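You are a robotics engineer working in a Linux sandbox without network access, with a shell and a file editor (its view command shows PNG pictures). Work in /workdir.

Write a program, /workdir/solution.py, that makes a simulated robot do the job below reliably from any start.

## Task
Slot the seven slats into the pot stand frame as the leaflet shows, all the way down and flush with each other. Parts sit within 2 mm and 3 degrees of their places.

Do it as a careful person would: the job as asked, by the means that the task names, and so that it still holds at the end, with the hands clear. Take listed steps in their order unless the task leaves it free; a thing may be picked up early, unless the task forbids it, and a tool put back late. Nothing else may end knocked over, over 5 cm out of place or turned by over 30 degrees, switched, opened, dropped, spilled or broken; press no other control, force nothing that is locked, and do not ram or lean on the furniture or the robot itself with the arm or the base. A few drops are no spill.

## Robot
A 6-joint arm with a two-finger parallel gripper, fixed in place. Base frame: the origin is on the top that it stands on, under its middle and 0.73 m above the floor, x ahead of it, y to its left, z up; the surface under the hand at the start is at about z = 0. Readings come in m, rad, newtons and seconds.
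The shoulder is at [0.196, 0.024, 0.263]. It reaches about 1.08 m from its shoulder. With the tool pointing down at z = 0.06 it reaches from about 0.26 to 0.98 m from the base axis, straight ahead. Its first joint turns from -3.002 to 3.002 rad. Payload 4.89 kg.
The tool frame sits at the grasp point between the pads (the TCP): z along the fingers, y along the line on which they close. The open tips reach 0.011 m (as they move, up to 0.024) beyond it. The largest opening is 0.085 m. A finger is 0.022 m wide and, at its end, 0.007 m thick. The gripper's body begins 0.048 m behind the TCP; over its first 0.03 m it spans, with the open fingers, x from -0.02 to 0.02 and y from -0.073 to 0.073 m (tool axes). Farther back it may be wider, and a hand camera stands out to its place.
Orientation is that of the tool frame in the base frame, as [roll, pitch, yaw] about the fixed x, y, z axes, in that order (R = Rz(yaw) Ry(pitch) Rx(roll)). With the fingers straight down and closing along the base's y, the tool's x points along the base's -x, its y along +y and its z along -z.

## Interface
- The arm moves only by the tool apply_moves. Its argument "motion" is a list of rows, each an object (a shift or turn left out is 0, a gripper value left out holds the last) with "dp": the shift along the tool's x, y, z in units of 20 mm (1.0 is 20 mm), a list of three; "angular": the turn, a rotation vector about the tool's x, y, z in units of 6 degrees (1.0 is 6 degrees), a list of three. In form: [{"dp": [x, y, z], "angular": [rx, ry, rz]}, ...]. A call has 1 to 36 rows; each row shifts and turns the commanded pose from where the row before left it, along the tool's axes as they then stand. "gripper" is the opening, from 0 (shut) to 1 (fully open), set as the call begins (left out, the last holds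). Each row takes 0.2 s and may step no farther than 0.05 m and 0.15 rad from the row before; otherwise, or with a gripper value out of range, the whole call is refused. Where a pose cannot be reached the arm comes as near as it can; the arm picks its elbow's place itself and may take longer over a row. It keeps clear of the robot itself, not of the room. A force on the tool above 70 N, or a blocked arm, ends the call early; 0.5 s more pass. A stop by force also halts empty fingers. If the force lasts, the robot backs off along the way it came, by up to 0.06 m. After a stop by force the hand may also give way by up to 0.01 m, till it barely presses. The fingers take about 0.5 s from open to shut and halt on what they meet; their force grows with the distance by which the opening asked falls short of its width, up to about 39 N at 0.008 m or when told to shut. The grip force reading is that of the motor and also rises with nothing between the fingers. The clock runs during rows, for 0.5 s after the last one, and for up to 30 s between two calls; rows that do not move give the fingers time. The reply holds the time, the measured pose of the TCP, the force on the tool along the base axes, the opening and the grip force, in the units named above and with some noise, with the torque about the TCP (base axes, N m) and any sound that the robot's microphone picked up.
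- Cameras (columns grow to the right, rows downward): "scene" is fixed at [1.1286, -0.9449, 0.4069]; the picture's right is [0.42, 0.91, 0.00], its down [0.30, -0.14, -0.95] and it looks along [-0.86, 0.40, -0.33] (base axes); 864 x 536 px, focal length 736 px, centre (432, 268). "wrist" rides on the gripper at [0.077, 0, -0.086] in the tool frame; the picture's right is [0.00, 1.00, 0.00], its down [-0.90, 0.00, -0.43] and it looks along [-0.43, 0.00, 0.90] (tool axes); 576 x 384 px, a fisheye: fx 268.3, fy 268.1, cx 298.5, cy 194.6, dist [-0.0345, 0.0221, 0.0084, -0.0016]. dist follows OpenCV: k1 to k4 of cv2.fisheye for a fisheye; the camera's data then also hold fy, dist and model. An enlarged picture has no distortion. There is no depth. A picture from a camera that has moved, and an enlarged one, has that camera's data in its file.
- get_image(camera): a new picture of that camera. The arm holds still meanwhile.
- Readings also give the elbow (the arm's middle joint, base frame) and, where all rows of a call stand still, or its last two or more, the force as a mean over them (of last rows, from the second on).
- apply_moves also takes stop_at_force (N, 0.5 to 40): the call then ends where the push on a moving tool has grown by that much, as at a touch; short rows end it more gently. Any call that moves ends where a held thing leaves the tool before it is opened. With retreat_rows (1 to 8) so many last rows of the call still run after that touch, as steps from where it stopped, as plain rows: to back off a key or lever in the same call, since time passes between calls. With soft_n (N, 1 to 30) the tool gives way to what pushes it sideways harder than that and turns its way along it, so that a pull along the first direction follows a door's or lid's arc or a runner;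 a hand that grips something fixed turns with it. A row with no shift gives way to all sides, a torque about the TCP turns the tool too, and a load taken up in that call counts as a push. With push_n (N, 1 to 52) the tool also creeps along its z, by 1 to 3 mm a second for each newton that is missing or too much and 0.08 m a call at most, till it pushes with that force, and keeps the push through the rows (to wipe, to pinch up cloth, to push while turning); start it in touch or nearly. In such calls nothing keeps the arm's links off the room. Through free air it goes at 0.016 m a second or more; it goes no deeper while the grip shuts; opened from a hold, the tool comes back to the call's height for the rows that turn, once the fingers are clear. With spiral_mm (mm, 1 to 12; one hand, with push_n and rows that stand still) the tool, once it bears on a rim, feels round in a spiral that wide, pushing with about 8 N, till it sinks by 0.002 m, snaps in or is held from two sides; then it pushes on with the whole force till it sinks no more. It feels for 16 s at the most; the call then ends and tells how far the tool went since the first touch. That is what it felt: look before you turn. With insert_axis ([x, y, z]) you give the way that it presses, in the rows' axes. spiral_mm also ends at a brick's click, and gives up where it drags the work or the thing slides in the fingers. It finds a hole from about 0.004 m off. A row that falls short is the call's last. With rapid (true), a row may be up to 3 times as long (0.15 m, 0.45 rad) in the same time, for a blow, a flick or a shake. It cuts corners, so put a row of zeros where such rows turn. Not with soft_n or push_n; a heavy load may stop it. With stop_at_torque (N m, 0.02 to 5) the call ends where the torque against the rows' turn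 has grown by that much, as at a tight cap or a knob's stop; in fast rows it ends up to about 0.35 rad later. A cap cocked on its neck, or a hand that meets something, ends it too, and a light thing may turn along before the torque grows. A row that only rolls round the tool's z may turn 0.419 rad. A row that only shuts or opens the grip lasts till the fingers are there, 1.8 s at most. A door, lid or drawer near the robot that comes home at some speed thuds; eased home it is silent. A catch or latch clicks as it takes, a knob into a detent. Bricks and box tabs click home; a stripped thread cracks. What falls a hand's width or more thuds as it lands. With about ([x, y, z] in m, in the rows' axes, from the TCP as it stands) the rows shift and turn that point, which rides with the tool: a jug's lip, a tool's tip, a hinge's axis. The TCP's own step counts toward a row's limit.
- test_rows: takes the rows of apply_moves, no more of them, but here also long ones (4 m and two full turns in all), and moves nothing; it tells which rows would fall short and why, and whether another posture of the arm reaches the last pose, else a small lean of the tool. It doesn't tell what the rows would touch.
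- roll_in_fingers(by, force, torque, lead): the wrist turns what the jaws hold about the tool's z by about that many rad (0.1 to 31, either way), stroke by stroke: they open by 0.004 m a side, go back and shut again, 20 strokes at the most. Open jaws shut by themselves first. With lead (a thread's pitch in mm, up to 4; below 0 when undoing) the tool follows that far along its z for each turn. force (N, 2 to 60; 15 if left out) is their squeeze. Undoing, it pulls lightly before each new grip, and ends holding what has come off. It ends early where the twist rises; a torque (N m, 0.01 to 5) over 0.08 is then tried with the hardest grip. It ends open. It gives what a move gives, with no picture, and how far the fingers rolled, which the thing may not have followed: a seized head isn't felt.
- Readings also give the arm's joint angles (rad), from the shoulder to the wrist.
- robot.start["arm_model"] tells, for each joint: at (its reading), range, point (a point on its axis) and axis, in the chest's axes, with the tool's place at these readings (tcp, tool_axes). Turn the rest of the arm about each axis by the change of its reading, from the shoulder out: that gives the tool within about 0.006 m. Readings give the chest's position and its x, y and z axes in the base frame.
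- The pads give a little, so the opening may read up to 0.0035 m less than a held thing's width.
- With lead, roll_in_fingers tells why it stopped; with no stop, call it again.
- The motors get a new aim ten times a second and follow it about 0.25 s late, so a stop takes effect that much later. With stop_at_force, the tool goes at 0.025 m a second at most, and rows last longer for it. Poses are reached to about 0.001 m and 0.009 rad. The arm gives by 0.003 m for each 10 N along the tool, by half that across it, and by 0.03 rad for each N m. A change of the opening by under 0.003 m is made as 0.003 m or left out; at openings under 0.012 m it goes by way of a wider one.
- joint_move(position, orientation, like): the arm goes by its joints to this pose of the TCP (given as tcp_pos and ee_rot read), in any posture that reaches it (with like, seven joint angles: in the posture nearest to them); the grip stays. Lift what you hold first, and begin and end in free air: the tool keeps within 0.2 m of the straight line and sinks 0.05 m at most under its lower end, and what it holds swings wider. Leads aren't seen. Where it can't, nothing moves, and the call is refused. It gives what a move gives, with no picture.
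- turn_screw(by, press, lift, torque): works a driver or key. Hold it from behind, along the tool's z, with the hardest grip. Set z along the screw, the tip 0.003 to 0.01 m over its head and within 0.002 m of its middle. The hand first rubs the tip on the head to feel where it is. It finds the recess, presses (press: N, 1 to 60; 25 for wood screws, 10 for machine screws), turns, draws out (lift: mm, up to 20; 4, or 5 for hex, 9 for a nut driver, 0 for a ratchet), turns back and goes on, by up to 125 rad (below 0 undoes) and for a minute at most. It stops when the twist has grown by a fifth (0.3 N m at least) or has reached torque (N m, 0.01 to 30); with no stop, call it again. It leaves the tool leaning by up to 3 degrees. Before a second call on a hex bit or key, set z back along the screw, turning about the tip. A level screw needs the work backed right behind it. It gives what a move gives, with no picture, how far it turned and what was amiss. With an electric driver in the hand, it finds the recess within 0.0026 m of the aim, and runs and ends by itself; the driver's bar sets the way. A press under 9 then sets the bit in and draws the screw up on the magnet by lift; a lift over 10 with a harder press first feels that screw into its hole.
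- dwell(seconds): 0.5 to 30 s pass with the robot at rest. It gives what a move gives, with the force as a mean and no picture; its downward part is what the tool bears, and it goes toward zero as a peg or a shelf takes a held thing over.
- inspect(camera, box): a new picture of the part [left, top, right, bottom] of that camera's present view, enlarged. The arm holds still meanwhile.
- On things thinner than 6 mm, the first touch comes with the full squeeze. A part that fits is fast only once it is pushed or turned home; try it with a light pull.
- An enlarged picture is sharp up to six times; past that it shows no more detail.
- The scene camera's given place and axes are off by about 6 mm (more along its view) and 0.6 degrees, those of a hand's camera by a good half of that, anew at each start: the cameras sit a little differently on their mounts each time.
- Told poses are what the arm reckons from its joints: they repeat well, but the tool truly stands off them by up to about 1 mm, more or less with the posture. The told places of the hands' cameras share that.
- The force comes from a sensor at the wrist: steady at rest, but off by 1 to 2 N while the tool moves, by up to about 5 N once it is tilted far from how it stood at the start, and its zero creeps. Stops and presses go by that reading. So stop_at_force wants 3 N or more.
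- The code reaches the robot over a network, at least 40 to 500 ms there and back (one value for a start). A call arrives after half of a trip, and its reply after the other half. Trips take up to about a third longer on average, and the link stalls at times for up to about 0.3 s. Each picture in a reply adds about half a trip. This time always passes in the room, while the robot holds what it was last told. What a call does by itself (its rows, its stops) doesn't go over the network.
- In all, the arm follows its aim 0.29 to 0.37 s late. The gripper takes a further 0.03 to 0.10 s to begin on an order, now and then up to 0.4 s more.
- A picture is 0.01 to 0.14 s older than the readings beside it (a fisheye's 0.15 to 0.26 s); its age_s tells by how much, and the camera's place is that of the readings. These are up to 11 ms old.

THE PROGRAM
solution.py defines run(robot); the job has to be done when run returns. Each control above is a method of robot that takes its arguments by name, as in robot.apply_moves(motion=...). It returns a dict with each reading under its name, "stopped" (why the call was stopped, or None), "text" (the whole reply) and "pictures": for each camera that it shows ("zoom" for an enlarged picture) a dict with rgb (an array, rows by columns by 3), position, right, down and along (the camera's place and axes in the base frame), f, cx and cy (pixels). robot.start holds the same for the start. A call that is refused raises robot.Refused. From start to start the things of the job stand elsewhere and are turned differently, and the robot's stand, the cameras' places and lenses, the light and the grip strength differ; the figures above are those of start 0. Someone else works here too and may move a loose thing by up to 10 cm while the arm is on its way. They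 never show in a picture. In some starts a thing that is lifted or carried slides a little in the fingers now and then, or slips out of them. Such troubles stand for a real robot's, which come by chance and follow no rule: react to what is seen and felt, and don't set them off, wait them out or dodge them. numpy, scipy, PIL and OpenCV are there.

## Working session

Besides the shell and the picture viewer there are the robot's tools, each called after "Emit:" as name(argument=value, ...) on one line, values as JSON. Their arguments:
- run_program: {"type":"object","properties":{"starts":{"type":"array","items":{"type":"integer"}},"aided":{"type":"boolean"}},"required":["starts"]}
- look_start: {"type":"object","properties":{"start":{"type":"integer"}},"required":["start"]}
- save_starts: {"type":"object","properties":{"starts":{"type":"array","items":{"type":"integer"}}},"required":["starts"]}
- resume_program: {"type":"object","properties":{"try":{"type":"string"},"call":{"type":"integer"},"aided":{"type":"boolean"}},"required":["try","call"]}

Start 0 reads:
clock: 0.0
tcp_pos: [0.2951, -0.5706, 0.3023]
ee_rot: [-3.14, -0.002, -3.14]
ft_force: [0.0, 0.0, 0.0]
moment: [0.0, 0.0, 0.0]
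width: 0.0853
finger_force: 0.1
joint angles: [-1.398, 0.311, 0.0, 1.58, 1.892, 1.573, -1.4]
elbow: [0.089, -0.1271, 0.668]
chest position: [-0.0001, -0.0002, 0.2632]
chest axes: [[1.0, 0.0, 0.0], [0.0, 1.0, 0.0], [0.0, 0.0, 1.0]]
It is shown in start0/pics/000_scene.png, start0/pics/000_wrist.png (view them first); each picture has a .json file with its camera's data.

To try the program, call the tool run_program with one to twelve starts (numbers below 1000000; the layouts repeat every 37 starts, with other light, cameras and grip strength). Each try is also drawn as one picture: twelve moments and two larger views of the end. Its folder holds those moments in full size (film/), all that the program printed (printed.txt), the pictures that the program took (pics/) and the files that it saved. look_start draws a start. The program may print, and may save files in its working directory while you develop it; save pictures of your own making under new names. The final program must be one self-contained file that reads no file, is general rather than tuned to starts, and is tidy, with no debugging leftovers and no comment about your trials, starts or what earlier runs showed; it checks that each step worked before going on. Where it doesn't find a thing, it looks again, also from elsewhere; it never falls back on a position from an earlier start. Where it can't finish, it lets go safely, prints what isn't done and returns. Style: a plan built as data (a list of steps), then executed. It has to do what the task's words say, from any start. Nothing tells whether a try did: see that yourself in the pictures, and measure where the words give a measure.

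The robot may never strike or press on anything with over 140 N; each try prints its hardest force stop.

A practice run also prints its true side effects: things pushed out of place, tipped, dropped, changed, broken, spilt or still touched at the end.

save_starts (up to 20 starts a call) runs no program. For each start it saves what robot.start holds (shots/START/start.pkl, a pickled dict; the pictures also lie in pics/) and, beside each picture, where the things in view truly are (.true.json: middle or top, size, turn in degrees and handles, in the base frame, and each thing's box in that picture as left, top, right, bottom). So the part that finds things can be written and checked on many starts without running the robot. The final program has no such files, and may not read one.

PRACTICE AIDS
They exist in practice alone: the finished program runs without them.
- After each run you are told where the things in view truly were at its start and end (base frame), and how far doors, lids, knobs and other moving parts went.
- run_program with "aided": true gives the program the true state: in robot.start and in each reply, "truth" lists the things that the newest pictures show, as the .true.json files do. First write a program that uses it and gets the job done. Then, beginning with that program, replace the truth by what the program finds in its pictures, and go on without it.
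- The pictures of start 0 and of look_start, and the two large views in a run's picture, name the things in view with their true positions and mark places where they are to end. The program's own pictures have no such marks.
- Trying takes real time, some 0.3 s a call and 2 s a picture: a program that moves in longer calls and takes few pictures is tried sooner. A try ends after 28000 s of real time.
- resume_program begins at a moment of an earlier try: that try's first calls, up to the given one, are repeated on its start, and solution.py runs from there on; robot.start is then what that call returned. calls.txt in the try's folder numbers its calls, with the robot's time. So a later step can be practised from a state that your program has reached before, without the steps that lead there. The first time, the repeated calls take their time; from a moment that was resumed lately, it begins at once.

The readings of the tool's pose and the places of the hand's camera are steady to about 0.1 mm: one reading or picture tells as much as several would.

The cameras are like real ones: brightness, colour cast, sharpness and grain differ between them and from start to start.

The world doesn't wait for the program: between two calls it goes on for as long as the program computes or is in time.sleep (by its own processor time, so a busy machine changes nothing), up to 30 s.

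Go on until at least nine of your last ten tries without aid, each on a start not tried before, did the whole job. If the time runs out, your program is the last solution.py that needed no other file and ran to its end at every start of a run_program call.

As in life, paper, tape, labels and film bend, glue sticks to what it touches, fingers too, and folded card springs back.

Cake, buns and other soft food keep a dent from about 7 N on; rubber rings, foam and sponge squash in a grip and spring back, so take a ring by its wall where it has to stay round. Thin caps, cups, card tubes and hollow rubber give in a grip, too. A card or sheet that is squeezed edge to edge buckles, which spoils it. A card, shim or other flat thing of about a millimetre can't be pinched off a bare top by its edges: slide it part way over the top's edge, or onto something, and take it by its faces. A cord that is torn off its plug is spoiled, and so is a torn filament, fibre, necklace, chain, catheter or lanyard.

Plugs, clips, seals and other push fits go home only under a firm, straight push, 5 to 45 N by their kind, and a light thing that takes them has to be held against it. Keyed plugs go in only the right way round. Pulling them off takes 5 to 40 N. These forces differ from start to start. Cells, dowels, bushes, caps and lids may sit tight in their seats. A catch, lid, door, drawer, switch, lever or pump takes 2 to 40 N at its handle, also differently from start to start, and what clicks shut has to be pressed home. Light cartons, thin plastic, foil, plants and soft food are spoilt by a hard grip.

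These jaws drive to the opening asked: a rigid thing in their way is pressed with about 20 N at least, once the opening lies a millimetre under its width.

```bash
cd /workdir; ls -laR . | head -50; cat start0/pics/*.json; nproc; free -g; python3 -c "import cv2, scipy, numpy; print(cv2.__version__, scipy.__version__, numpy.__version__)"
```

```text
.:
total 16
drwxr-xr-x  4 agent agent 4096 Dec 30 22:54 .
drwxr-xr-x 22 root  root  4096 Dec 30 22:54 ..
drwxr-xr-x  2 agent agent 4096 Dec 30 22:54 pics
drwxr-xr-x  3 agent agent 4096 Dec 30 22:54 start0

./pics:
total 8
drwxr-xr-x 2 agent agent 4096 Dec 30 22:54 .
drwxr-xr-x 4 agent agent 4096 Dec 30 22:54 ..

./start0:
total 12
drwxr-xr-x 3 agent agent 4096 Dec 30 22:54 .
drwxr-xr-x 4 agent agent 4096 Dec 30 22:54 ..
drwxr-xr-x 2 agent agent 4096 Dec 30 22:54 pics

./start0/pics:
total 1040
drwxr-xr-x 2 agent agent   4096 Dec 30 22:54 .
drwxr-xr-x 3 agent agent   4096 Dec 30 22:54 ..
-rw-r--r-- 1 agent agent    197 Jan  1  1970 000_scene.json
-rw-r--r-- 1 agent agent 735226 Jan  1  1970 000_scene.png
-rw-r--r-- 1 agent agent    274 Jan  1  1970 000_wrist.json
-rw-r--r-- 1 agent agent 307957 Jan  1  1970 000_wrist.png
{"position": [1.1286, -0.9449, 0.4069], "right": [0.4244, 0.9055, 0.0], "down": [0.2956, -0.1385, -0.9452], "along": [-0.8559, 0.4012, -0.3264], "f": 736.3, "cx": 432.0, "cy": 268.0, "age_s": 0.04}{"position": [0.2182, -0.5704, 0.3891], "right": [-0.0028, 1.0, -0.0012], "down": [0.9034, 0.0031, 0.4287], "along": [0.4287, 0.0001, -0.9034], "f": 268.3, "cx": 298.5, "cy": 194.6, "fy": 268.1, "dist": [-0.0345, 0.0221, 0.0084, -0.0016], "model": "fisheye", "age_s": 0.226}2
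               total        used        free      shared  buff/cache   available
Mem:               3           0           3           0           0           3
Swap:              0           0           0
4.12.0 1.16.1 2.3.5
```

View /workdir/start0/pics/000_scene.png

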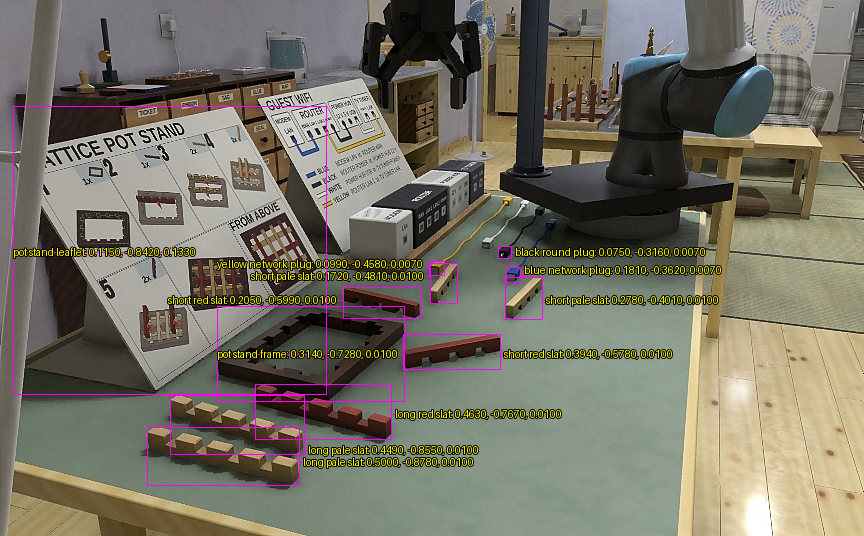

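View /workdir/start0/pics/000_wrist.png

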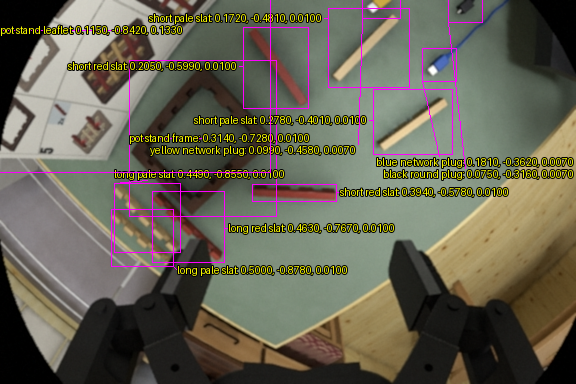

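Emit:
save_starts(starts=[0,1,2,3,4,5,6,7,8,9,10,11,12,13,14,15,16,17,18,19])

```text
shots/0: start.pkl, pics/000_scene.true.json, pics/000_wrist.true.json
shots/1: start.pkl, pics/000_scene.true.json, pics/000_wrist.true.json
shots/2: start.pkl, pics/000_scene.true.json, pics/000_wrist.true.json
shots/3: start.pkl, pics/000_scene.true.json, pics/000_wrist.true.json
shots/4: start.pkl, pics/000_scene.true.json, pics/000_wrist.true.json
shots/5: start.pkl, pics/000_scene.true.json, pics/000_wrist.true.json
shots/6: start.pkl, pics/000_scene.true.json, pics/000_wrist.true.json
shots/7: start.pkl, pics/000_scene.true.json, pics/000_wrist.true.json
shots/8: start.pkl, pics/000_scene.true.json, pics/000_wrist.true.json
shots/9: start.pkl, pics/000_scene.true.json, pics/000_wrist.true.json
shots/10: start.pkl, pics/000_scene.true.json, pics/000_wrist.true.json
shots/11: start.pkl, pics/000_scene.true.json, pics/000_wrist.true.json
shots/12: start.pkl, pics/000_scene.true.json, pics/000_wrist.true.json
shots/13: start.pkl, pics/000_scene.true.json, pics/000_wrist.true.json
shots/14: start.pkl, pics/000_scene.true.json, pics/000_wrist.true.json
shots/15: start.pkl, pics/000_scene.true.json, pics/000_wrist.true.json
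shots/16: start.pkl, pics/000_scene.true.json, pics/000_wrist.true.json
shots/17: start.pkl, pics/000_scene.true.json, pics/000_wrist.true.json
shots/18: start.pkl, pics/000_scene.true.json, pics/000_wrist.true.json
shots/19: start.pkl, pics/000_scene.true.json, pics/000_wrist.true.json
```

Emit:
look_start(start=1)

```text
clock: 0.0
tcp_pos: [0.4882, -0.3507, 0.3459]
ee_rot: [-3.141, 0.0, -3.141]
ft_force: [0.0, 0.0, 0.0]
moment: [0.0, 0.0, 0.0]
width: 0.0853
finger_force: 0.1
joint angles: [-0.93, 0.134, 0.0, 1.684, 1.82, 1.571, -0.93]
elbow: [0.0999, -0.041, 0.6841]
chest position: [-0.0, 0.0, 0.2631]
chest axes: [[1.0, 0.0, 0.0], [0.0, 1.0, 0.0], [0.0, 0.0, 1.0]]
pictures: runs/002_start1/pics/000_scene.png, runs/002_start1/pics/000_wrist.png
```

Emit:
save_starts(starts=[20,21,22,23,24,25,26,27,28,29,30,31,32,33,34,35,36])

```text
shots/20: start.pkl, pics/000_scene.true.json, pics/000_wrist.true.json
shots/21: start.pkl, pics/000_scene.true.json, pics/000_wrist.true.json
shots/22: start.pkl, pics/000_scene.true.json, pics/000_wrist.true.json
shots/23: start.pkl, pics/000_scene.true.json, pics/000_wrist.true.json
shots/24: start.pkl, pics/000_scene.true.json, pics/000_wrist.true.json
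shots/25: start.pkl, pics/000_scene.true.json, pics/000_wrist.true.json
shots/26: start.pkl, pics/000_scene.true.json, pics/000_wrist.true.json
shots/27: start.pkl, pics/000_scene.true.json, pics/000_wrist.true.json
shots/28: start.pkl, pics/000_scene.true.json, pics/000_wrist.true.json
shots/29: start.pkl, pics/000_scene.true.json, pics/000_wrist.true.json
shots/30: start.pkl, pics/000_scene.true.json, pics/000_wrist.true.json
shots/31: start.pkl, pics/000_scene.true.json, pics/000_wrist.true.json
shots/32: start.pkl, pics/000_scene.true.json, pics/000_wrist.true.json
shots/33: start.pkl, pics/000_scene.true.json, pics/000_wrist.true.json
shots/34: start.pkl, pics/000_scene.true.json, pics/000_wrist.true.json
shots/35: start.pkl, pics/000_scene.true.json, pics/000_wrist.true.json
shots/36: start.pkl, pics/000_scene.true.json, pics/000_wrist.true.json
```

```bash
cd /workdir; ls -R shots/0 runs; cat shots/0/pics/000_scene.true.json; echo; python3 -c "
import pickle
d=pickle.load(open('shots/0/start.pkl','rb'))
for k,v in d.items():
    if k!='pictures': print(k, v)
for k,v in d['pictures'].items():
    print(k,{a:(b if a!='rgb' else b.shape) for a,b in v.items()})
"
```

```text
runs:
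002_start1

runs/002_start1:
pics

runs/002_start1/pics:
000_scene.json
000_scene.png
000_wrist.json
000_wrist.png

shots/0:
pics
start.pkl

shots/0/pics:
000_scene.json
000_scene.png
000_scene.true.json
000_wrist.json
000_wrist.png
000_wrist.true.json
{"time_s": 0.0, "things": [{"name": "pot stand frame", "centre": [0.314, -0.728, 0.01], "size": [0.188, 0.152, 0.02], "yaw": 131.0, "tilt": 0, "foot_top_z": [0.0, 0.02], "box": [217, 306, 404, 401]}, {"name": "long pale slat", "centre": [0.449, -0.855, 0.01], "size": [0.163, 0.012, 0.02], "yaw": -141.0, "tilt": 0, "foot_top_z": [0.0, 0.02], "box": [170, 395, 304, 454]}, {"name": "long red slat", "centre": [0.463, -0.767, 0.01], "size": [0.163, 0.012, 0.02], "yaw": -141.0, "tilt": 0, "foot_top_z": [0.0, 0.02], "box": [255, 384, 391, 439]}, {"name": "long pale slat", "centre": [0.5, -0.878, 0.01], "size": [0.163, 0.012, 0.02], "yaw": -136.0, "tilt": 0, "foot_top_z": [0.0, 0.02], "box": [147, 427, 299, 485]}, {"name": "short red slat", "centre": [0.205, -0.599, 0.01], "size": [0.127, 0.012, 0.02], "yaw": 34.0, "tilt": 0, "foot_top_z": [0.0, 0.02], "box": [343, 287, 420, 318]}, {"name": "short pale slat", "centre": [0.172, -0.481, 0.01], "size": [0.127, 0.012, 0.02], "yaw": 140.0, "tilt": 0, "foot_top_z": [0.0, 0.02], "box": [430, 263, 457, 303]}, {"name": "short pale slat", "centre": [0.278, -0.401, 0.01], "size": [0.127, 0.012, 0.02], "yaw": -51.0, "tilt": 0, "foot_top_z": [0.0, 0.02], "box": [505, 277, 542, 319]}, {"name": "short red slat", "centre": [0.394, -0.578, 0.01], "size": [0.127, 0.012, 0.02], "yaw": 87.0, "tilt": 0, "foot_top_z": [0.0, 0.02], "box": [403, 334, 500, 369]}, {"name": "yellow network plug", "centre": [0.099, -0.458, 0.007], "size": [0.016, 0.014, 0.051], "yaw": -135.0, "tilt": 90, "foot_top_z": [0.0,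 0.014], "box": [429, 261, 444, 275]}, {"name": "blue network plug", "centre": [0.181, -0.362, 0.007], "size": [0.016, 0.014, 0.051], "yaw": -135.0, "tilt": 90, "foot_top_z": [0.0, 0.014], "box": [506, 267, 520, 282]}, {"name": "pot stand leaflet", "centre": [0.115, -0.842, 0.133], "size": [0.42, 0.193, 0.265], "yaw": 136.0, "tilt": 0, "foot_top_z": [0.0, 0.265], "box": [13, 106, 326, 394]}, {"name": "black round plug", "centre": [0.075, -0.316, 0.007], "size": [0.016, 0.014, 0.048], "yaw": -135.0, "tilt": 90, "foot_top_z": [0.0, 0.014], "box": [498, 246, 511, 258]}]}
stopped None
text clock: 0.0
tcp_pos: [0.2951, -0.5706, 0.3023]
ee_rot: [-3.14, -0.002, -3.14]
ft_force: [0.0, 0.0, 0.0]
moment: [0.0, 0.0, 0.0]
width: 0.0853
finger_force: 0.1
joint angles: [-1.398, 0.311, 0.0, 1.58, 1.892, 1.573, -1.4]
elbow: [0.089, -0.1271, 0.668]
chest position: [-0.0001, -0.0002, 0.2632]
chest axes: [[1.0, 0.0, 0.0], [0.0, 1.0, 0.0], [0.0, 0.0, 1.0]]
clock 0.0
tcp_pos [0.2951, -0.5706, 0.3023]
ee_rot [-3.14, -0.002, -3.14]
ft_force [0.0, 0.0, 0.0]
moment [0.0, 0.0, 0.0]
width 0.0853
finger_force 0.1
joint angles [-1.398, 0.311, 0.0, 1.58, 1.892, 1.573, -1.4]
elbow [0.089, -0.1271, 0.668]
chest position [-0.0001, -0.0002, 0.2632]
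chest axes [[1.0, 0.0, 0.0], [0.0, 1.0, 0.0], [0.0, 0.0, 1.0]]
arm_model {'at': [-1.39853, 0.31119, 0.0, 1.5797, 1.89194, 1.57237, -1.40028], 'range': [[-2.96706, 2.96706], [-1.65806, 1.95477], [0.0, 0.0], [0.03491, 2.86234], [-1.15192, 4.76475], [-2.96706, 2.96706], [-3.05433, 3.05433]], 'point': [[0.06, 0.0, 0.0], [0.196, 0.0237, 0.0], [0.196, 0.0237, 0.0], [0.0892, -0.127, 0.4046], [0.153, -0.4936, 0.2813], [0.2781, -0.4718, 0.2813], [0.2952, -0.5704, 0.1814]], 'axis': [[0.0, 0.0, 1.0], [0.9852, 0.1715, 0.0], [0.0, 0.0, 0.0], [0.9852, 0.1715, 0.0], [-0.9852, -0.1715, 0.0], [-0.1715, 0.9852, -0.0011], [-0.0013, -0.0013, -1.0]], 'slides': [False, False, False, False, False, False, False], 'tcp': [0.295, -0.5706, 0.0393], 'tool_axes': [[-1.0, -0.0018, 0.0013], [-0.0018, 1.0, -0.0013], [-0.0013, -0.0013, -1.0]]}
scene {'position': array([ 1.1286, -0.9449,  0.4069]), 'right': array([0.4244, 0.9055, 0.    ]), 'down': array([ 0.2956, -0.1385, -0.9452]), 'along': array([-0.8559,  0.4012, -0.3264]), 'f': 736.3, 'cx': 432.0, 'cy': 268.0, 'age_s': 0.04, 'rgb': (536, 864, 3)}
wrist {'position': array([ 0.2182, -0.5704,  0.3891]), 'right': array([-0.0028,  1.    , -0.0012]), 'down': array([0.9034, 0.0031, 0.4287]), 'along': array([ 4.287e-01,  1.000e-04, -9.034e-01]), 'f': 268.3, 'cx': 298.5, 'cy': 194.6, 'fy': 268.1, 'dist': array([-0.0345,  0.0221,  0.0084, -0.0016]), 'model': 'fisheye', 'age_s': 0.226, 'rgb': (384, 576, 3)}
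```

View /workdir/runs/002_start1/pics/000_scene.png

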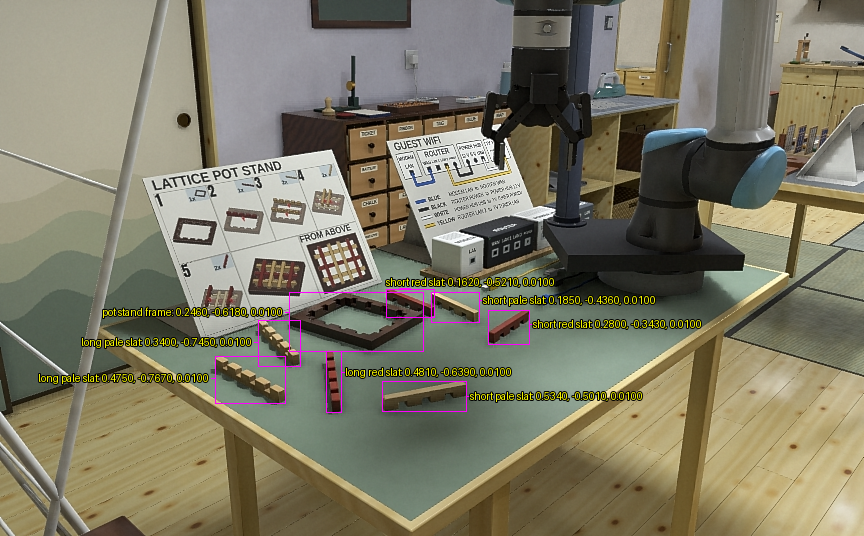

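View /workdir/shots/0/pics/000_scene.png

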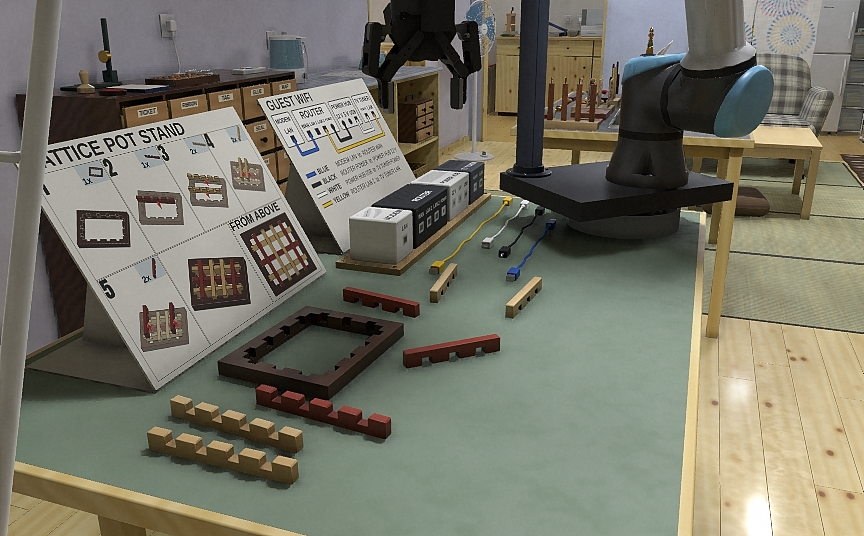

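```bash
cd /workdir; python3 -c "
import json,pickle
for s in range(37):
    th={}
    for c in ('scene','wrist'):
        for t in json.load(open(f'shots/{s}/pics/000_{c}.true.json'))['things']:
            th[(t['name'],tuple(t['centre']))]=t
    d=pickle.load(open(f'shots/{s}/start.pkl','rb'))
    print('==',s,d['tcp_pos'],d['ee_rot'],d['pictures']['scene']['position'], round(d['pictures']['scene']['f']))
    print('   ','; '.join(f\"{t['name'].replace(' slat','').replace('pot stand ','')} {t['centre'][:2]} {t['yaw']:.0f}\"+(f\" {t['size']}\" if 'frame' in t['name'] else '')+(f' TILT {t[\"tilt\"]}' if t['tilt'] else '') for t in th.values() if 'plug' not in t['name']))
"
```

```text
== 0 [0.2951, -0.5706, 0.3023] [-3.14, -0.002, -3.14] [ 1.1286 -0.9449  0.4069] 736
    frame [0.314, -0.728] 131 [0.188, 0.152, 0.02]; long pale [0.449, -0.855] -141; long red [0.463, -0.767] -141; long pale [0.5, -0.878] -136; short red [0.205, -0.599] 34; short pale [0.172, -0.481] 140; short pale [0.278, -0.401] -51; short red [0.394, -0.578] 87; leaflet [0.115, -0.842] 136
== 1 [0.4882, -0.3507, 0.3459] [-3.141, 0.0, -3.141] [ 1.4872 -0.5267  0.5353] 736
    frame [0.246, -0.618] -126 [0.188, 0.152, 0.02]; long pale [0.34, -0.745] -150; long red [0.481, -0.639] -171; long pale [0.475, -0.767] -134; short red [0.28, -0.343] 143; short pale [0.534, -0.501] 110; short pale [0.185, -0.436] -143; short red [0.162, -0.521] -138
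== 2 [0.4817, -0.3364, 0.2578] [3.141, 0.0, 3.142] [ 1.1959 -0.7587  0.3693] 715
    frame [0.3, -0.673] -39 [0.188, 0.152, 0.02]; long pale [0.449, -0.842] 48; long red [0.429, -0.731] -136; long pale [0.611, -0.722] -120; short red [0.243, -0.461] 43; short pale [0.413, -0.549] 61; short pale [0.245, -0.372] -142; short red [0.269, -0.494] 34
== 3 [0.4308, -0.2891, 0.2541] [-3.142, 0.0, 3.141] [0.0636 0.1071 0.4668] 736
    frame [0.197, -0.713] 133 [0.188, 0.152, 0.02]; long pale [0.504, -0.7] 177; long red [0.395, -0.85] -133; long pale [0.408, -0.528] 153; short red [0.106, -0.517] 61; short pale [0.158, -0.556] -120; short pale [0.27, -0.561] -117; short red [0.345, -0.618] -112
== 4 [0.4263, -0.4552, 0.3176] [3.141, 0.0, -3.141] [ 1.5151 -0.5919  0.5462] 736
    frame [0.312, -0.669] 136 [0.188, 0.152, 0.02]; long pale [0.402, -0.776] -151; long red [0.436, -0.877] 38; long pale [0.2, -0.722] -43; short red [0.211, -0.361] 60; short pale [0.398, -0.525] -163; short pale [0.143, -0.548] 43; short red [0.539, -0.638] 128
== 5 [0.356, -0.463, 0.3474] [-3.141, 0.0, 3.141] [0.4409 0.108  0.4236] 736
    frame [0.283, -0.724] 145 [0.188, 0.152, 0.02]; long pale [0.576, -0.779] 150; long red [0.401, -0.82] -135; long pale [0.484, -0.877] -151; short red [0.18, -0.619] 43; short pale [0.422, -0.574] 53; short pale [0.334, -0.513] 151; short red [0.503, -0.687] -137
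== 6 [0.3969, -0.2862, 0.3123] [3.142, 0.0, 3.14] [ 1.1669 -0.7748  0.376 ] 736
    frame [0.278, -0.743] -39 [0.188, 0.152, 0.02]; long pale [0.492, -0.821] -137; long red [0.443, -0.821] 42; long pale [0.529, -0.832] -132; short red [0.133, -0.647] -103; short pale [0.431, -0.529] -176; short pale [0.174, -0.512] -134; short red [0.362, -0.626] 111
== 7 [0.2754, -0.3927, 0.3518] [3.142, 0.0, 3.14] [ 1.1017 -0.8726  0.447 ] 734
    frame [0.307, -0.685] -140 [0.188, 0.152, 0.02]; long pale [0.491, -0.827] -131; long red [0.391, -0.795] -153; long pale [0.47, -0.799] -136; short red [0.178, -0.557] 140; short pale [0.388, -0.486] -106; short pale [0.27, -0.372] -31; short red [0.525, -0.568] -75
== 8 [0.3152, 0.3164, 0.3508] [3.141, 0.0, 3.14] [-0.2035  1.378   0.4499] 724
    frame [0.29, 0.739] 158 [0.188, 0.152, 0.02]; long pale [0.252, 0.89] -171; long red [0.131, 0.864] -80; long pale [0.349, 0.939] -3; short red [0.355, 0.466] 131; short pale [0.374, 0.589] -11; short pale [0.134, 0.466] 118; short red [0.202, 0.578] 27; wiring chart [0.584, 0.11] -90
== 9 [-0.1315, -0.7649, 0.2872] [3.141, -0.002, 3.141] [ 1.2946 -0.758   0.4975] 736
    frame [0.365, -0.681] 50 [0.188, 0.152, 0.02]; long pale [0.606, -0.652] 113; long red [0.47, -0.795] -103; long pale [0.526, -0.863] -138; short red [0.525, -0.513] 165; short pale [0.219, -0.601] -116; short pale [0.275, -0.447] 31; short red [0.409, -0.515] 143; leaflet [0.143, -0.792] 134; wiring chart [-0.229, -0.455] 135
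== 10 [0.3601, -0.3103, 0.3371] [3.142, 0.0, 3.142] [ 1.0642 -0.8422  0.3142] 736
    frame [0.266, -0.653] -40 [0.188, 0.152, 0.02]; long pale [0.36, -0.787] -132; long red [0.324, -0.771] -137; long pale [0.351, -0.871] 37; short red [0.026, -0.62] -45; short pale [0.079, -0.576] 135; short pale [0.165, -0.452] -72; short red [0.382, -0.504] 137
== 11 [0.2385, -0.404, 0.3031] [3.141, 0.0, 3.141] [ 1.0908 -0.8095  0.5103] 736
    frame [0.227, -0.627] 138 [0.188, 0.152, 0.02]; long pale [0.408, -0.768] -140; long red [0.339, -0.723] -151; long pale [0.411, -0.836] -130; short red [0.302, -0.461] 83; short pale [0.137, -0.423] 66; short pale [0.423, -0.526] -153; short red [0.506, -0.627] 115
== 12 [-0.0219, -0.524, 0.2697] [3.14, 0.0, 3.14] [ 1.1724 -0.573   0.4599] 736
    frame [0.351, -0.65] 122 [0.188, 0.152, 0.02]; long pale [0.408, -0.407] 159; long red [0.536, -0.594] 164; long pale [0.46, -0.763] -138; short red [0.213, -0.453] 15; short pale [0.381, -0.494] 142; short pale [0.136, -0.587] 104; short red [0.265, -0.521] 28; wiring chart [-0.264, -0.42] 135; leaflet [0.146, -0.83] 135
== 13 [0.3366, -0.2786, 0.3315] [-3.142, 0.0, -3.141] [ 1.2243 -0.6394  0.3643] 736
    frame [0.381, -0.733] 140 [0.188, 0.152, 0.02]; long pale [0.547, -0.851] 45; long red [0.48, -0.819] -130; long pale [0.552, -0.901] -142; short red [0.186, -0.614] 137; short pale [0.431, -0.547] -33; short pale [0.299, -0.552] -54; short red [0.553, -0.67] -165
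== 14 [0.4834, -0.2366, 0.2559] [3.141, 0.0, 3.142] [ 1.2773 -0.7448  0.3695] 736
    frame [0.382, -0.665] 135 [0.188, 0.152, 0.02]; long pale [0.508, -0.812] -132; long red [0.51, -0.719] -128; long pale [0.604, -0.809] -135; short red [0.297, -0.748] -45; short pale [0.242, -0.546] -49; short pale [0.347, -0.358] -125; short red [0.524, -0.546] 147
== 15 [0.1474, -0.5334, 0.3441] [-3.141, 0.0, -3.142] [ 1.2016 -0.7631  0.3824] 736
    frame [0.317, -0.663] 137 [0.188, 0.152, 0.02]; long pale [0.547, -0.633] 90; long red [0.414, -0.794] -122; long pale [0.441, -0.869] -146; short red [0.441, -0.527] 97; short pale [0.115, -0.633] -49; short pale [0.142, -0.521] -14; short red [0.266, -0.442] 37; leaflet [0.123, -0.853] 141
== 16 [0.0351, -0.4702, 0.2967] [-3.14, -0.002, 3.141] [ 1.0411 -0.8992  0.4191] 736
    frame [0.335, -0.625] 133 [0.188, 0.152, 0.02]; long pale [0.475, -0.537] -19; long red [0.385, -0.748] 47; long pale [0.444, -0.818] 6; short red [0.124, -0.649] -40; short pale [0.232, -0.539] -139; short pale [0.193, -0.482] 39; short red [0.056, -0.551] 68; wiring chart [-0.3, -0.455] 135
== 17 [0.3027, -0.361, 0.2945] [-3.142, 0.0, -3.14] [ 1.0076 -0.9232  0.5192] 736
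    frame [0.24, -0.665] 135 [0.188, 0.152, 0.02]; long pale [0.464, -0.686] 47; long red [0.432, -0.555] 59; long pale [0.344, -0.836] -140; short red [0.171, -0.476] 124; short pale [0.045, -0.561] 20; short pale [0.302, -0.433] -10; short red [0.326, -0.776] -117
== 18 [-0.1899, -0.7522, 0.3498] [-3.141, 0.002, -3.142] [ 1.1652 -0.6684  0.387 ] 719
    frame [0.281, -0.658] -130 [0.188, 0.152, 0.02]; long pale [0.44, -0.793] -136; long red [0.457, -0.707] 44; long pale [0.564, -0.728] 39; short red [0.096, -0.593] 125; short pale [0.194, -0.554] -147; short pale [0.196, -0.484] 41; short red [0.394, -0.443] 114; leaflet [0.093, -0.847] 136; wiring chart [-0.3, -0.455] 135
== 19 [-0.1116, -0.7677, 0.3514] [3.141, 0.0, 3.142] [ 1.0524 -1.1158  0.5162] 736
    frame [0.225, -0.747] -35 [0.188, 0.152, 0.02]; long pale [0.405, -0.835] -127; long red [0.377, -0.8] -136; long pale [0.442, -0.871] -132; short red [0.372, -0.541] 51; short pale [0.101, -0.601] -107; short pale [0.258, -0.509] 171; short red [0.489, -0.638] 24; leaflet [0.078, -0.913] 135; wiring chart [-0.335, -0.491] 135
== 20 [-0.2805, 0.485, 0.3461] [3.142, 0.002, 3.142] [-0.2517  1.4598  0.3975] 736
    frame [0.206, 0.652] -179 [0.188, 0.152, 0.02]; long pale [0.224, 0.777] -6; long red [0.089, 0.853] -4; long pale [0.101, 0.928] 5; short red [0.023, 0.448] 6; short pale [-0.041, 0.599] 1; short pale [0.13, 0.519] -149; short red [-0.068, 0.706] 158
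== 21 [-0.2264, -0.7425, 0.2219] [-3.139, -0.002, -3.141] [ 1.1507 -0.623   0.5707] 736
    frame [0.249, -0.659] -63 [0.188, 0.152, 0.02]; long pale [0.364, -0.788] -135; long red [0.368, -0.731] -135; long pale [0.381, -0.842] 55; short red [0.353, -0.386] 120; short pale [0.133, -0.529] -132; short pale [0.1, -0.433] 9; short red [0.431, -0.559] 155; wiring chart [-0.335, -0.42] 135; leaflet [0.094, -0.862] 134
== 22 [-0.1498, -0.7607, 0.3205] [3.141, 0.0, -3.141] [ 1.1743 -0.6563  0.5054] 736
    frame [0.222, -0.735] -50 [0.188, 0.152, 0.02]; long pale [0.47, -0.677] -40; long red [0.309, -0.829] 49; long pale [0.404, -0.886] -146; short red [0.285, -0.444] -103; short pale [0.428, -0.746] 147; short pale [0.129, -0.578] -123; short red [0.329, -0.574] 144; leaflet [0.083, -0.892] 138; wiring chart [-0.335, -0.49] 135
== 23 [0.0332, -0.5749, 0.3032] [3.141, 0.0, 3.14] [ 1.1857 -0.8502  0.4719] 736
    frame [0.32, -0.698] 140 [0.188, 0.152, 0.02]; long pale [0.492, -0.83] -132; long red [0.455, -0.769] -118; long pale [0.567, -0.811] -136; short red [0.393, -0.484] -122; short pale [0.141, -0.616] 130; short pale [0.193, -0.575] -18; short red [0.495, -0.507] 77; wiring chart [-0.264, -0.49] 135; leaflet [0.176, -0.854] 138
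== 24 [0.1778, -0.432, 0.3242] [-3.141, 0.0, 3.141] [0.3862 0.2517 0.426 ] 736
    frame [0.344, -0.674] 45 [0.188, 0.152, 0.02]; long pale [0.513, -0.788] 36; long red [0.492, -0.52] -82; long pale [0.587, -0.806] -139; short red [0.377, -0.378] -57; short pale [0.497, -0.735] -138; short pale [0.236, -0.547] 13; short red [0.46, -0.608] 126
== 25 [-0.1281, -0.765, 0.2791] [3.142, 0.0, -3.141] [ 1.2338 -0.7574  0.4912] 736
    frame [0.315, -0.654] -153 [0.188, 0.152, 0.02]; long pale [0.454, -0.782] 44; long red [0.433, -0.742] -132; long pale [0.567, -0.522] 139; short red [0.371, -0.339] -134; short pale [0.23, -0.531] -112; short pale [0.223, -0.443] 32; short red [0.424, -0.442] 178; leaflet [0.168, -0.84] 136; wiring chart [-0.264, -0.42] 135
== 26 [0.4414, -0.4568, 0.2869] [3.142, 0.0, 3.14] [ 1.1502 -0.5652  0.3071] 736
    frame [0.376, -0.523] -131 [0.188, 0.152, 0.02]; long pale [0.373, -0.78] -137; long red [0.306, -0.748] -151; long pale [0.51, -0.733] -131; short red [0.124, -0.648] -132; short pale [0.109, -0.579] -132; short pale [0.158, -0.416] 133; short red [0.081, -0.503] -144
== 27 [0.3913, -0.3598, 0.2539] [-3.141, -0.002, 3.14] [ 1.29   -0.8692  0.4198] 736
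    frame [0.383, -0.738] -101 [0.188, 0.152, 0.02]; long pale [0.637, -0.719] 117; long red [0.57, -0.602] -130; long pale [0.531, -0.907] -141; short red [0.449, -0.435] -98; short pale [0.318, -0.567] 61; short pale [0.474, -0.525] 34; short red [0.527, -0.546] 51
== 28 [0.3997, -0.2592, 0.2625] [3.141, 0.0, -3.141] [ 1.0998 -0.7571  0.4205] 736
    frame [0.223, -0.725] 50 [0.188, 0.152, 0.02]; long pale [0.359, -0.831] -121; long red [0.336, -0.782] -135; long pale [0.325, -0.629] -40; short red [0.046, -0.602] -42; short pale [0.196, -0.553] -137; short pale [0.441, -0.576] -84; short red [0.398, -0.632] -46
== 29 [0.2576, -0.3731, 0.3414] [3.141, 0.0, 3.141] [ 1.1964 -0.6392  0.4695] 736
    frame [0.336, -0.62] 133 [0.188, 0.152, 0.02]; long pale [0.398, -0.772] -148; long red [0.439, -0.514] 148; long pale [0.568, -0.522] -59; short red [0.393, -0.375] 34; short pale [0.211, -0.697] 132; short pale [0.214, -0.413] 59; short red [0.093, -0.535] -167
== 30 [0.3859, -0.4662, 0.328] [-3.141, 0.0, 3.141] [ 1.1515 -0.7102  0.4581] 736
    frame [0.252, -0.721] 122 [0.188, 0.152, 0.02]; long pale [0.424, -0.895] -135; long red [0.336, -0.835] -138; long pale [0.493, -0.776] -65; short red [0.27, -0.449] -57; short pale [0.159, -0.573] -96; short pale [0.067, -0.648] -15; short red [0.367, -0.583] 159
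== 31 [0.4111, -0.404, 0.2596] [3.141, 0.0, -3.141] [ 1.1544 -0.8149  0.3264] 736
    frame [0.268, -0.756] 159 [0.188, 0.152, 0.02]; long pale [0.49, -0.8] -128; long red [0.437, -0.61] -124; long pale [0.54, -0.832] 42; short red [0.166, -0.514] 143; short pale [0.508, -0.648] 26; short pale [0.275, -0.57] -45; short red [0.373, -0.505] 121
== 32 [0.2027, -0.4559, 0.3399] [-3.141, 0.0, -3.142] [ 1.0685 -0.9999  0.4136] 673
    frame [0.273, -0.739] -40 [0.188, 0.152, 0.02]; long pale [0.425, -0.91] 52; long red [0.419, -0.723] 141; long pale [0.586, -0.795] 37; short red [0.268, -0.527] -55; short pale [0.437, -0.548] 132; short pale [0.155, -0.588] -102; short red [0.392, -0.626] -43
== 33 [0.3044, -0.5646, 0.2517] [3.141, 0.0, -3.141] [ 1.2523 -0.6482  0.4887] 736
    frame [0.372, -0.727] 143 [0.188, 0.152, 0.02]; long pale [0.588, -0.563] -75; long red [0.525, -0.772] -138; long pale [0.561, -0.843] -113; short red [0.364, -0.382] 140; short pale [0.494, -0.624] 105; short pale [0.275, -0.494] -139; short red [0.326, -0.551] 39; leaflet [0.21, -0.897] 136
== 34 [0.0213, -0.4648, 0.2964] [3.142, 0.003, 3.14] [ 1.1576 -0.7731  0.3411] 736
    frame [0.32, -0.593] 141 [0.188, 0.152, 0.02]; long pale [0.436, -0.718] -138; long red [0.406, -0.692] -131; long pale [0.438, -0.807] -137; short red [0.191, -0.484] -160; short pale [0.311, -0.344] 179; short pale [0.222, -0.302] -153; short red [0.479, -0.49] -94; leaflet [0.059, -0.734] 137; wiring chart [-0.3, -0.384] 135
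== 35 [0.492, -0.2199, 0.3242] [3.142, -0.002, -3.14] [ 1.1879 -0.7071  0.4485] 736
    frame [0.261, -0.7] 61 [0.188, 0.152, 0.02]; long pale [0.393, -0.777] -153; long red [0.375, -0.536] 151; long pale [0.427, -0.854] -118; short red [0.13, -0.566] -130; short pale [0.121, -0.639] -137; short pale [0.19, -0.448] 113; short red [0.084, -0.509] 24
== 36 [0.463, -0.1993, 0.2668] [-3.142, -0.001, 3.141] [ 1.2321 -0.7796  0.3449] 736
    frame [0.317, -0.656] -123 [0.188, 0.152, 0.02]; long pale [0.51, -0.68] 55; long red [0.375, -0.505] -39; long pale [0.57, -0.746] 28; short red [0.11, -0.53] 41; short pale [0.177, -0.577] -168; short pale [0.296, -0.381] -139; short red [0.4, -0.841] -161
```

```bash
cd /workdir; mkdir -p viz; python3 -c "
import cv2,numpy as np
for k in range(0,37,6):
    ims=[]
    for s in range(k,k+6):
        im=cv2.imread(f'shots/{min(s,36)}/pics/000_scene.png'); cv2.putText(im,str(s),(10,30),0,1,(0,0,255),2); ims.append(im)
    cv2.imwrite(f'viz/m{k}.png',np.vstack([np.hstack(ims[i:i+2]) for i in (0,2,4)]))
"
```

```text
(no output)
```

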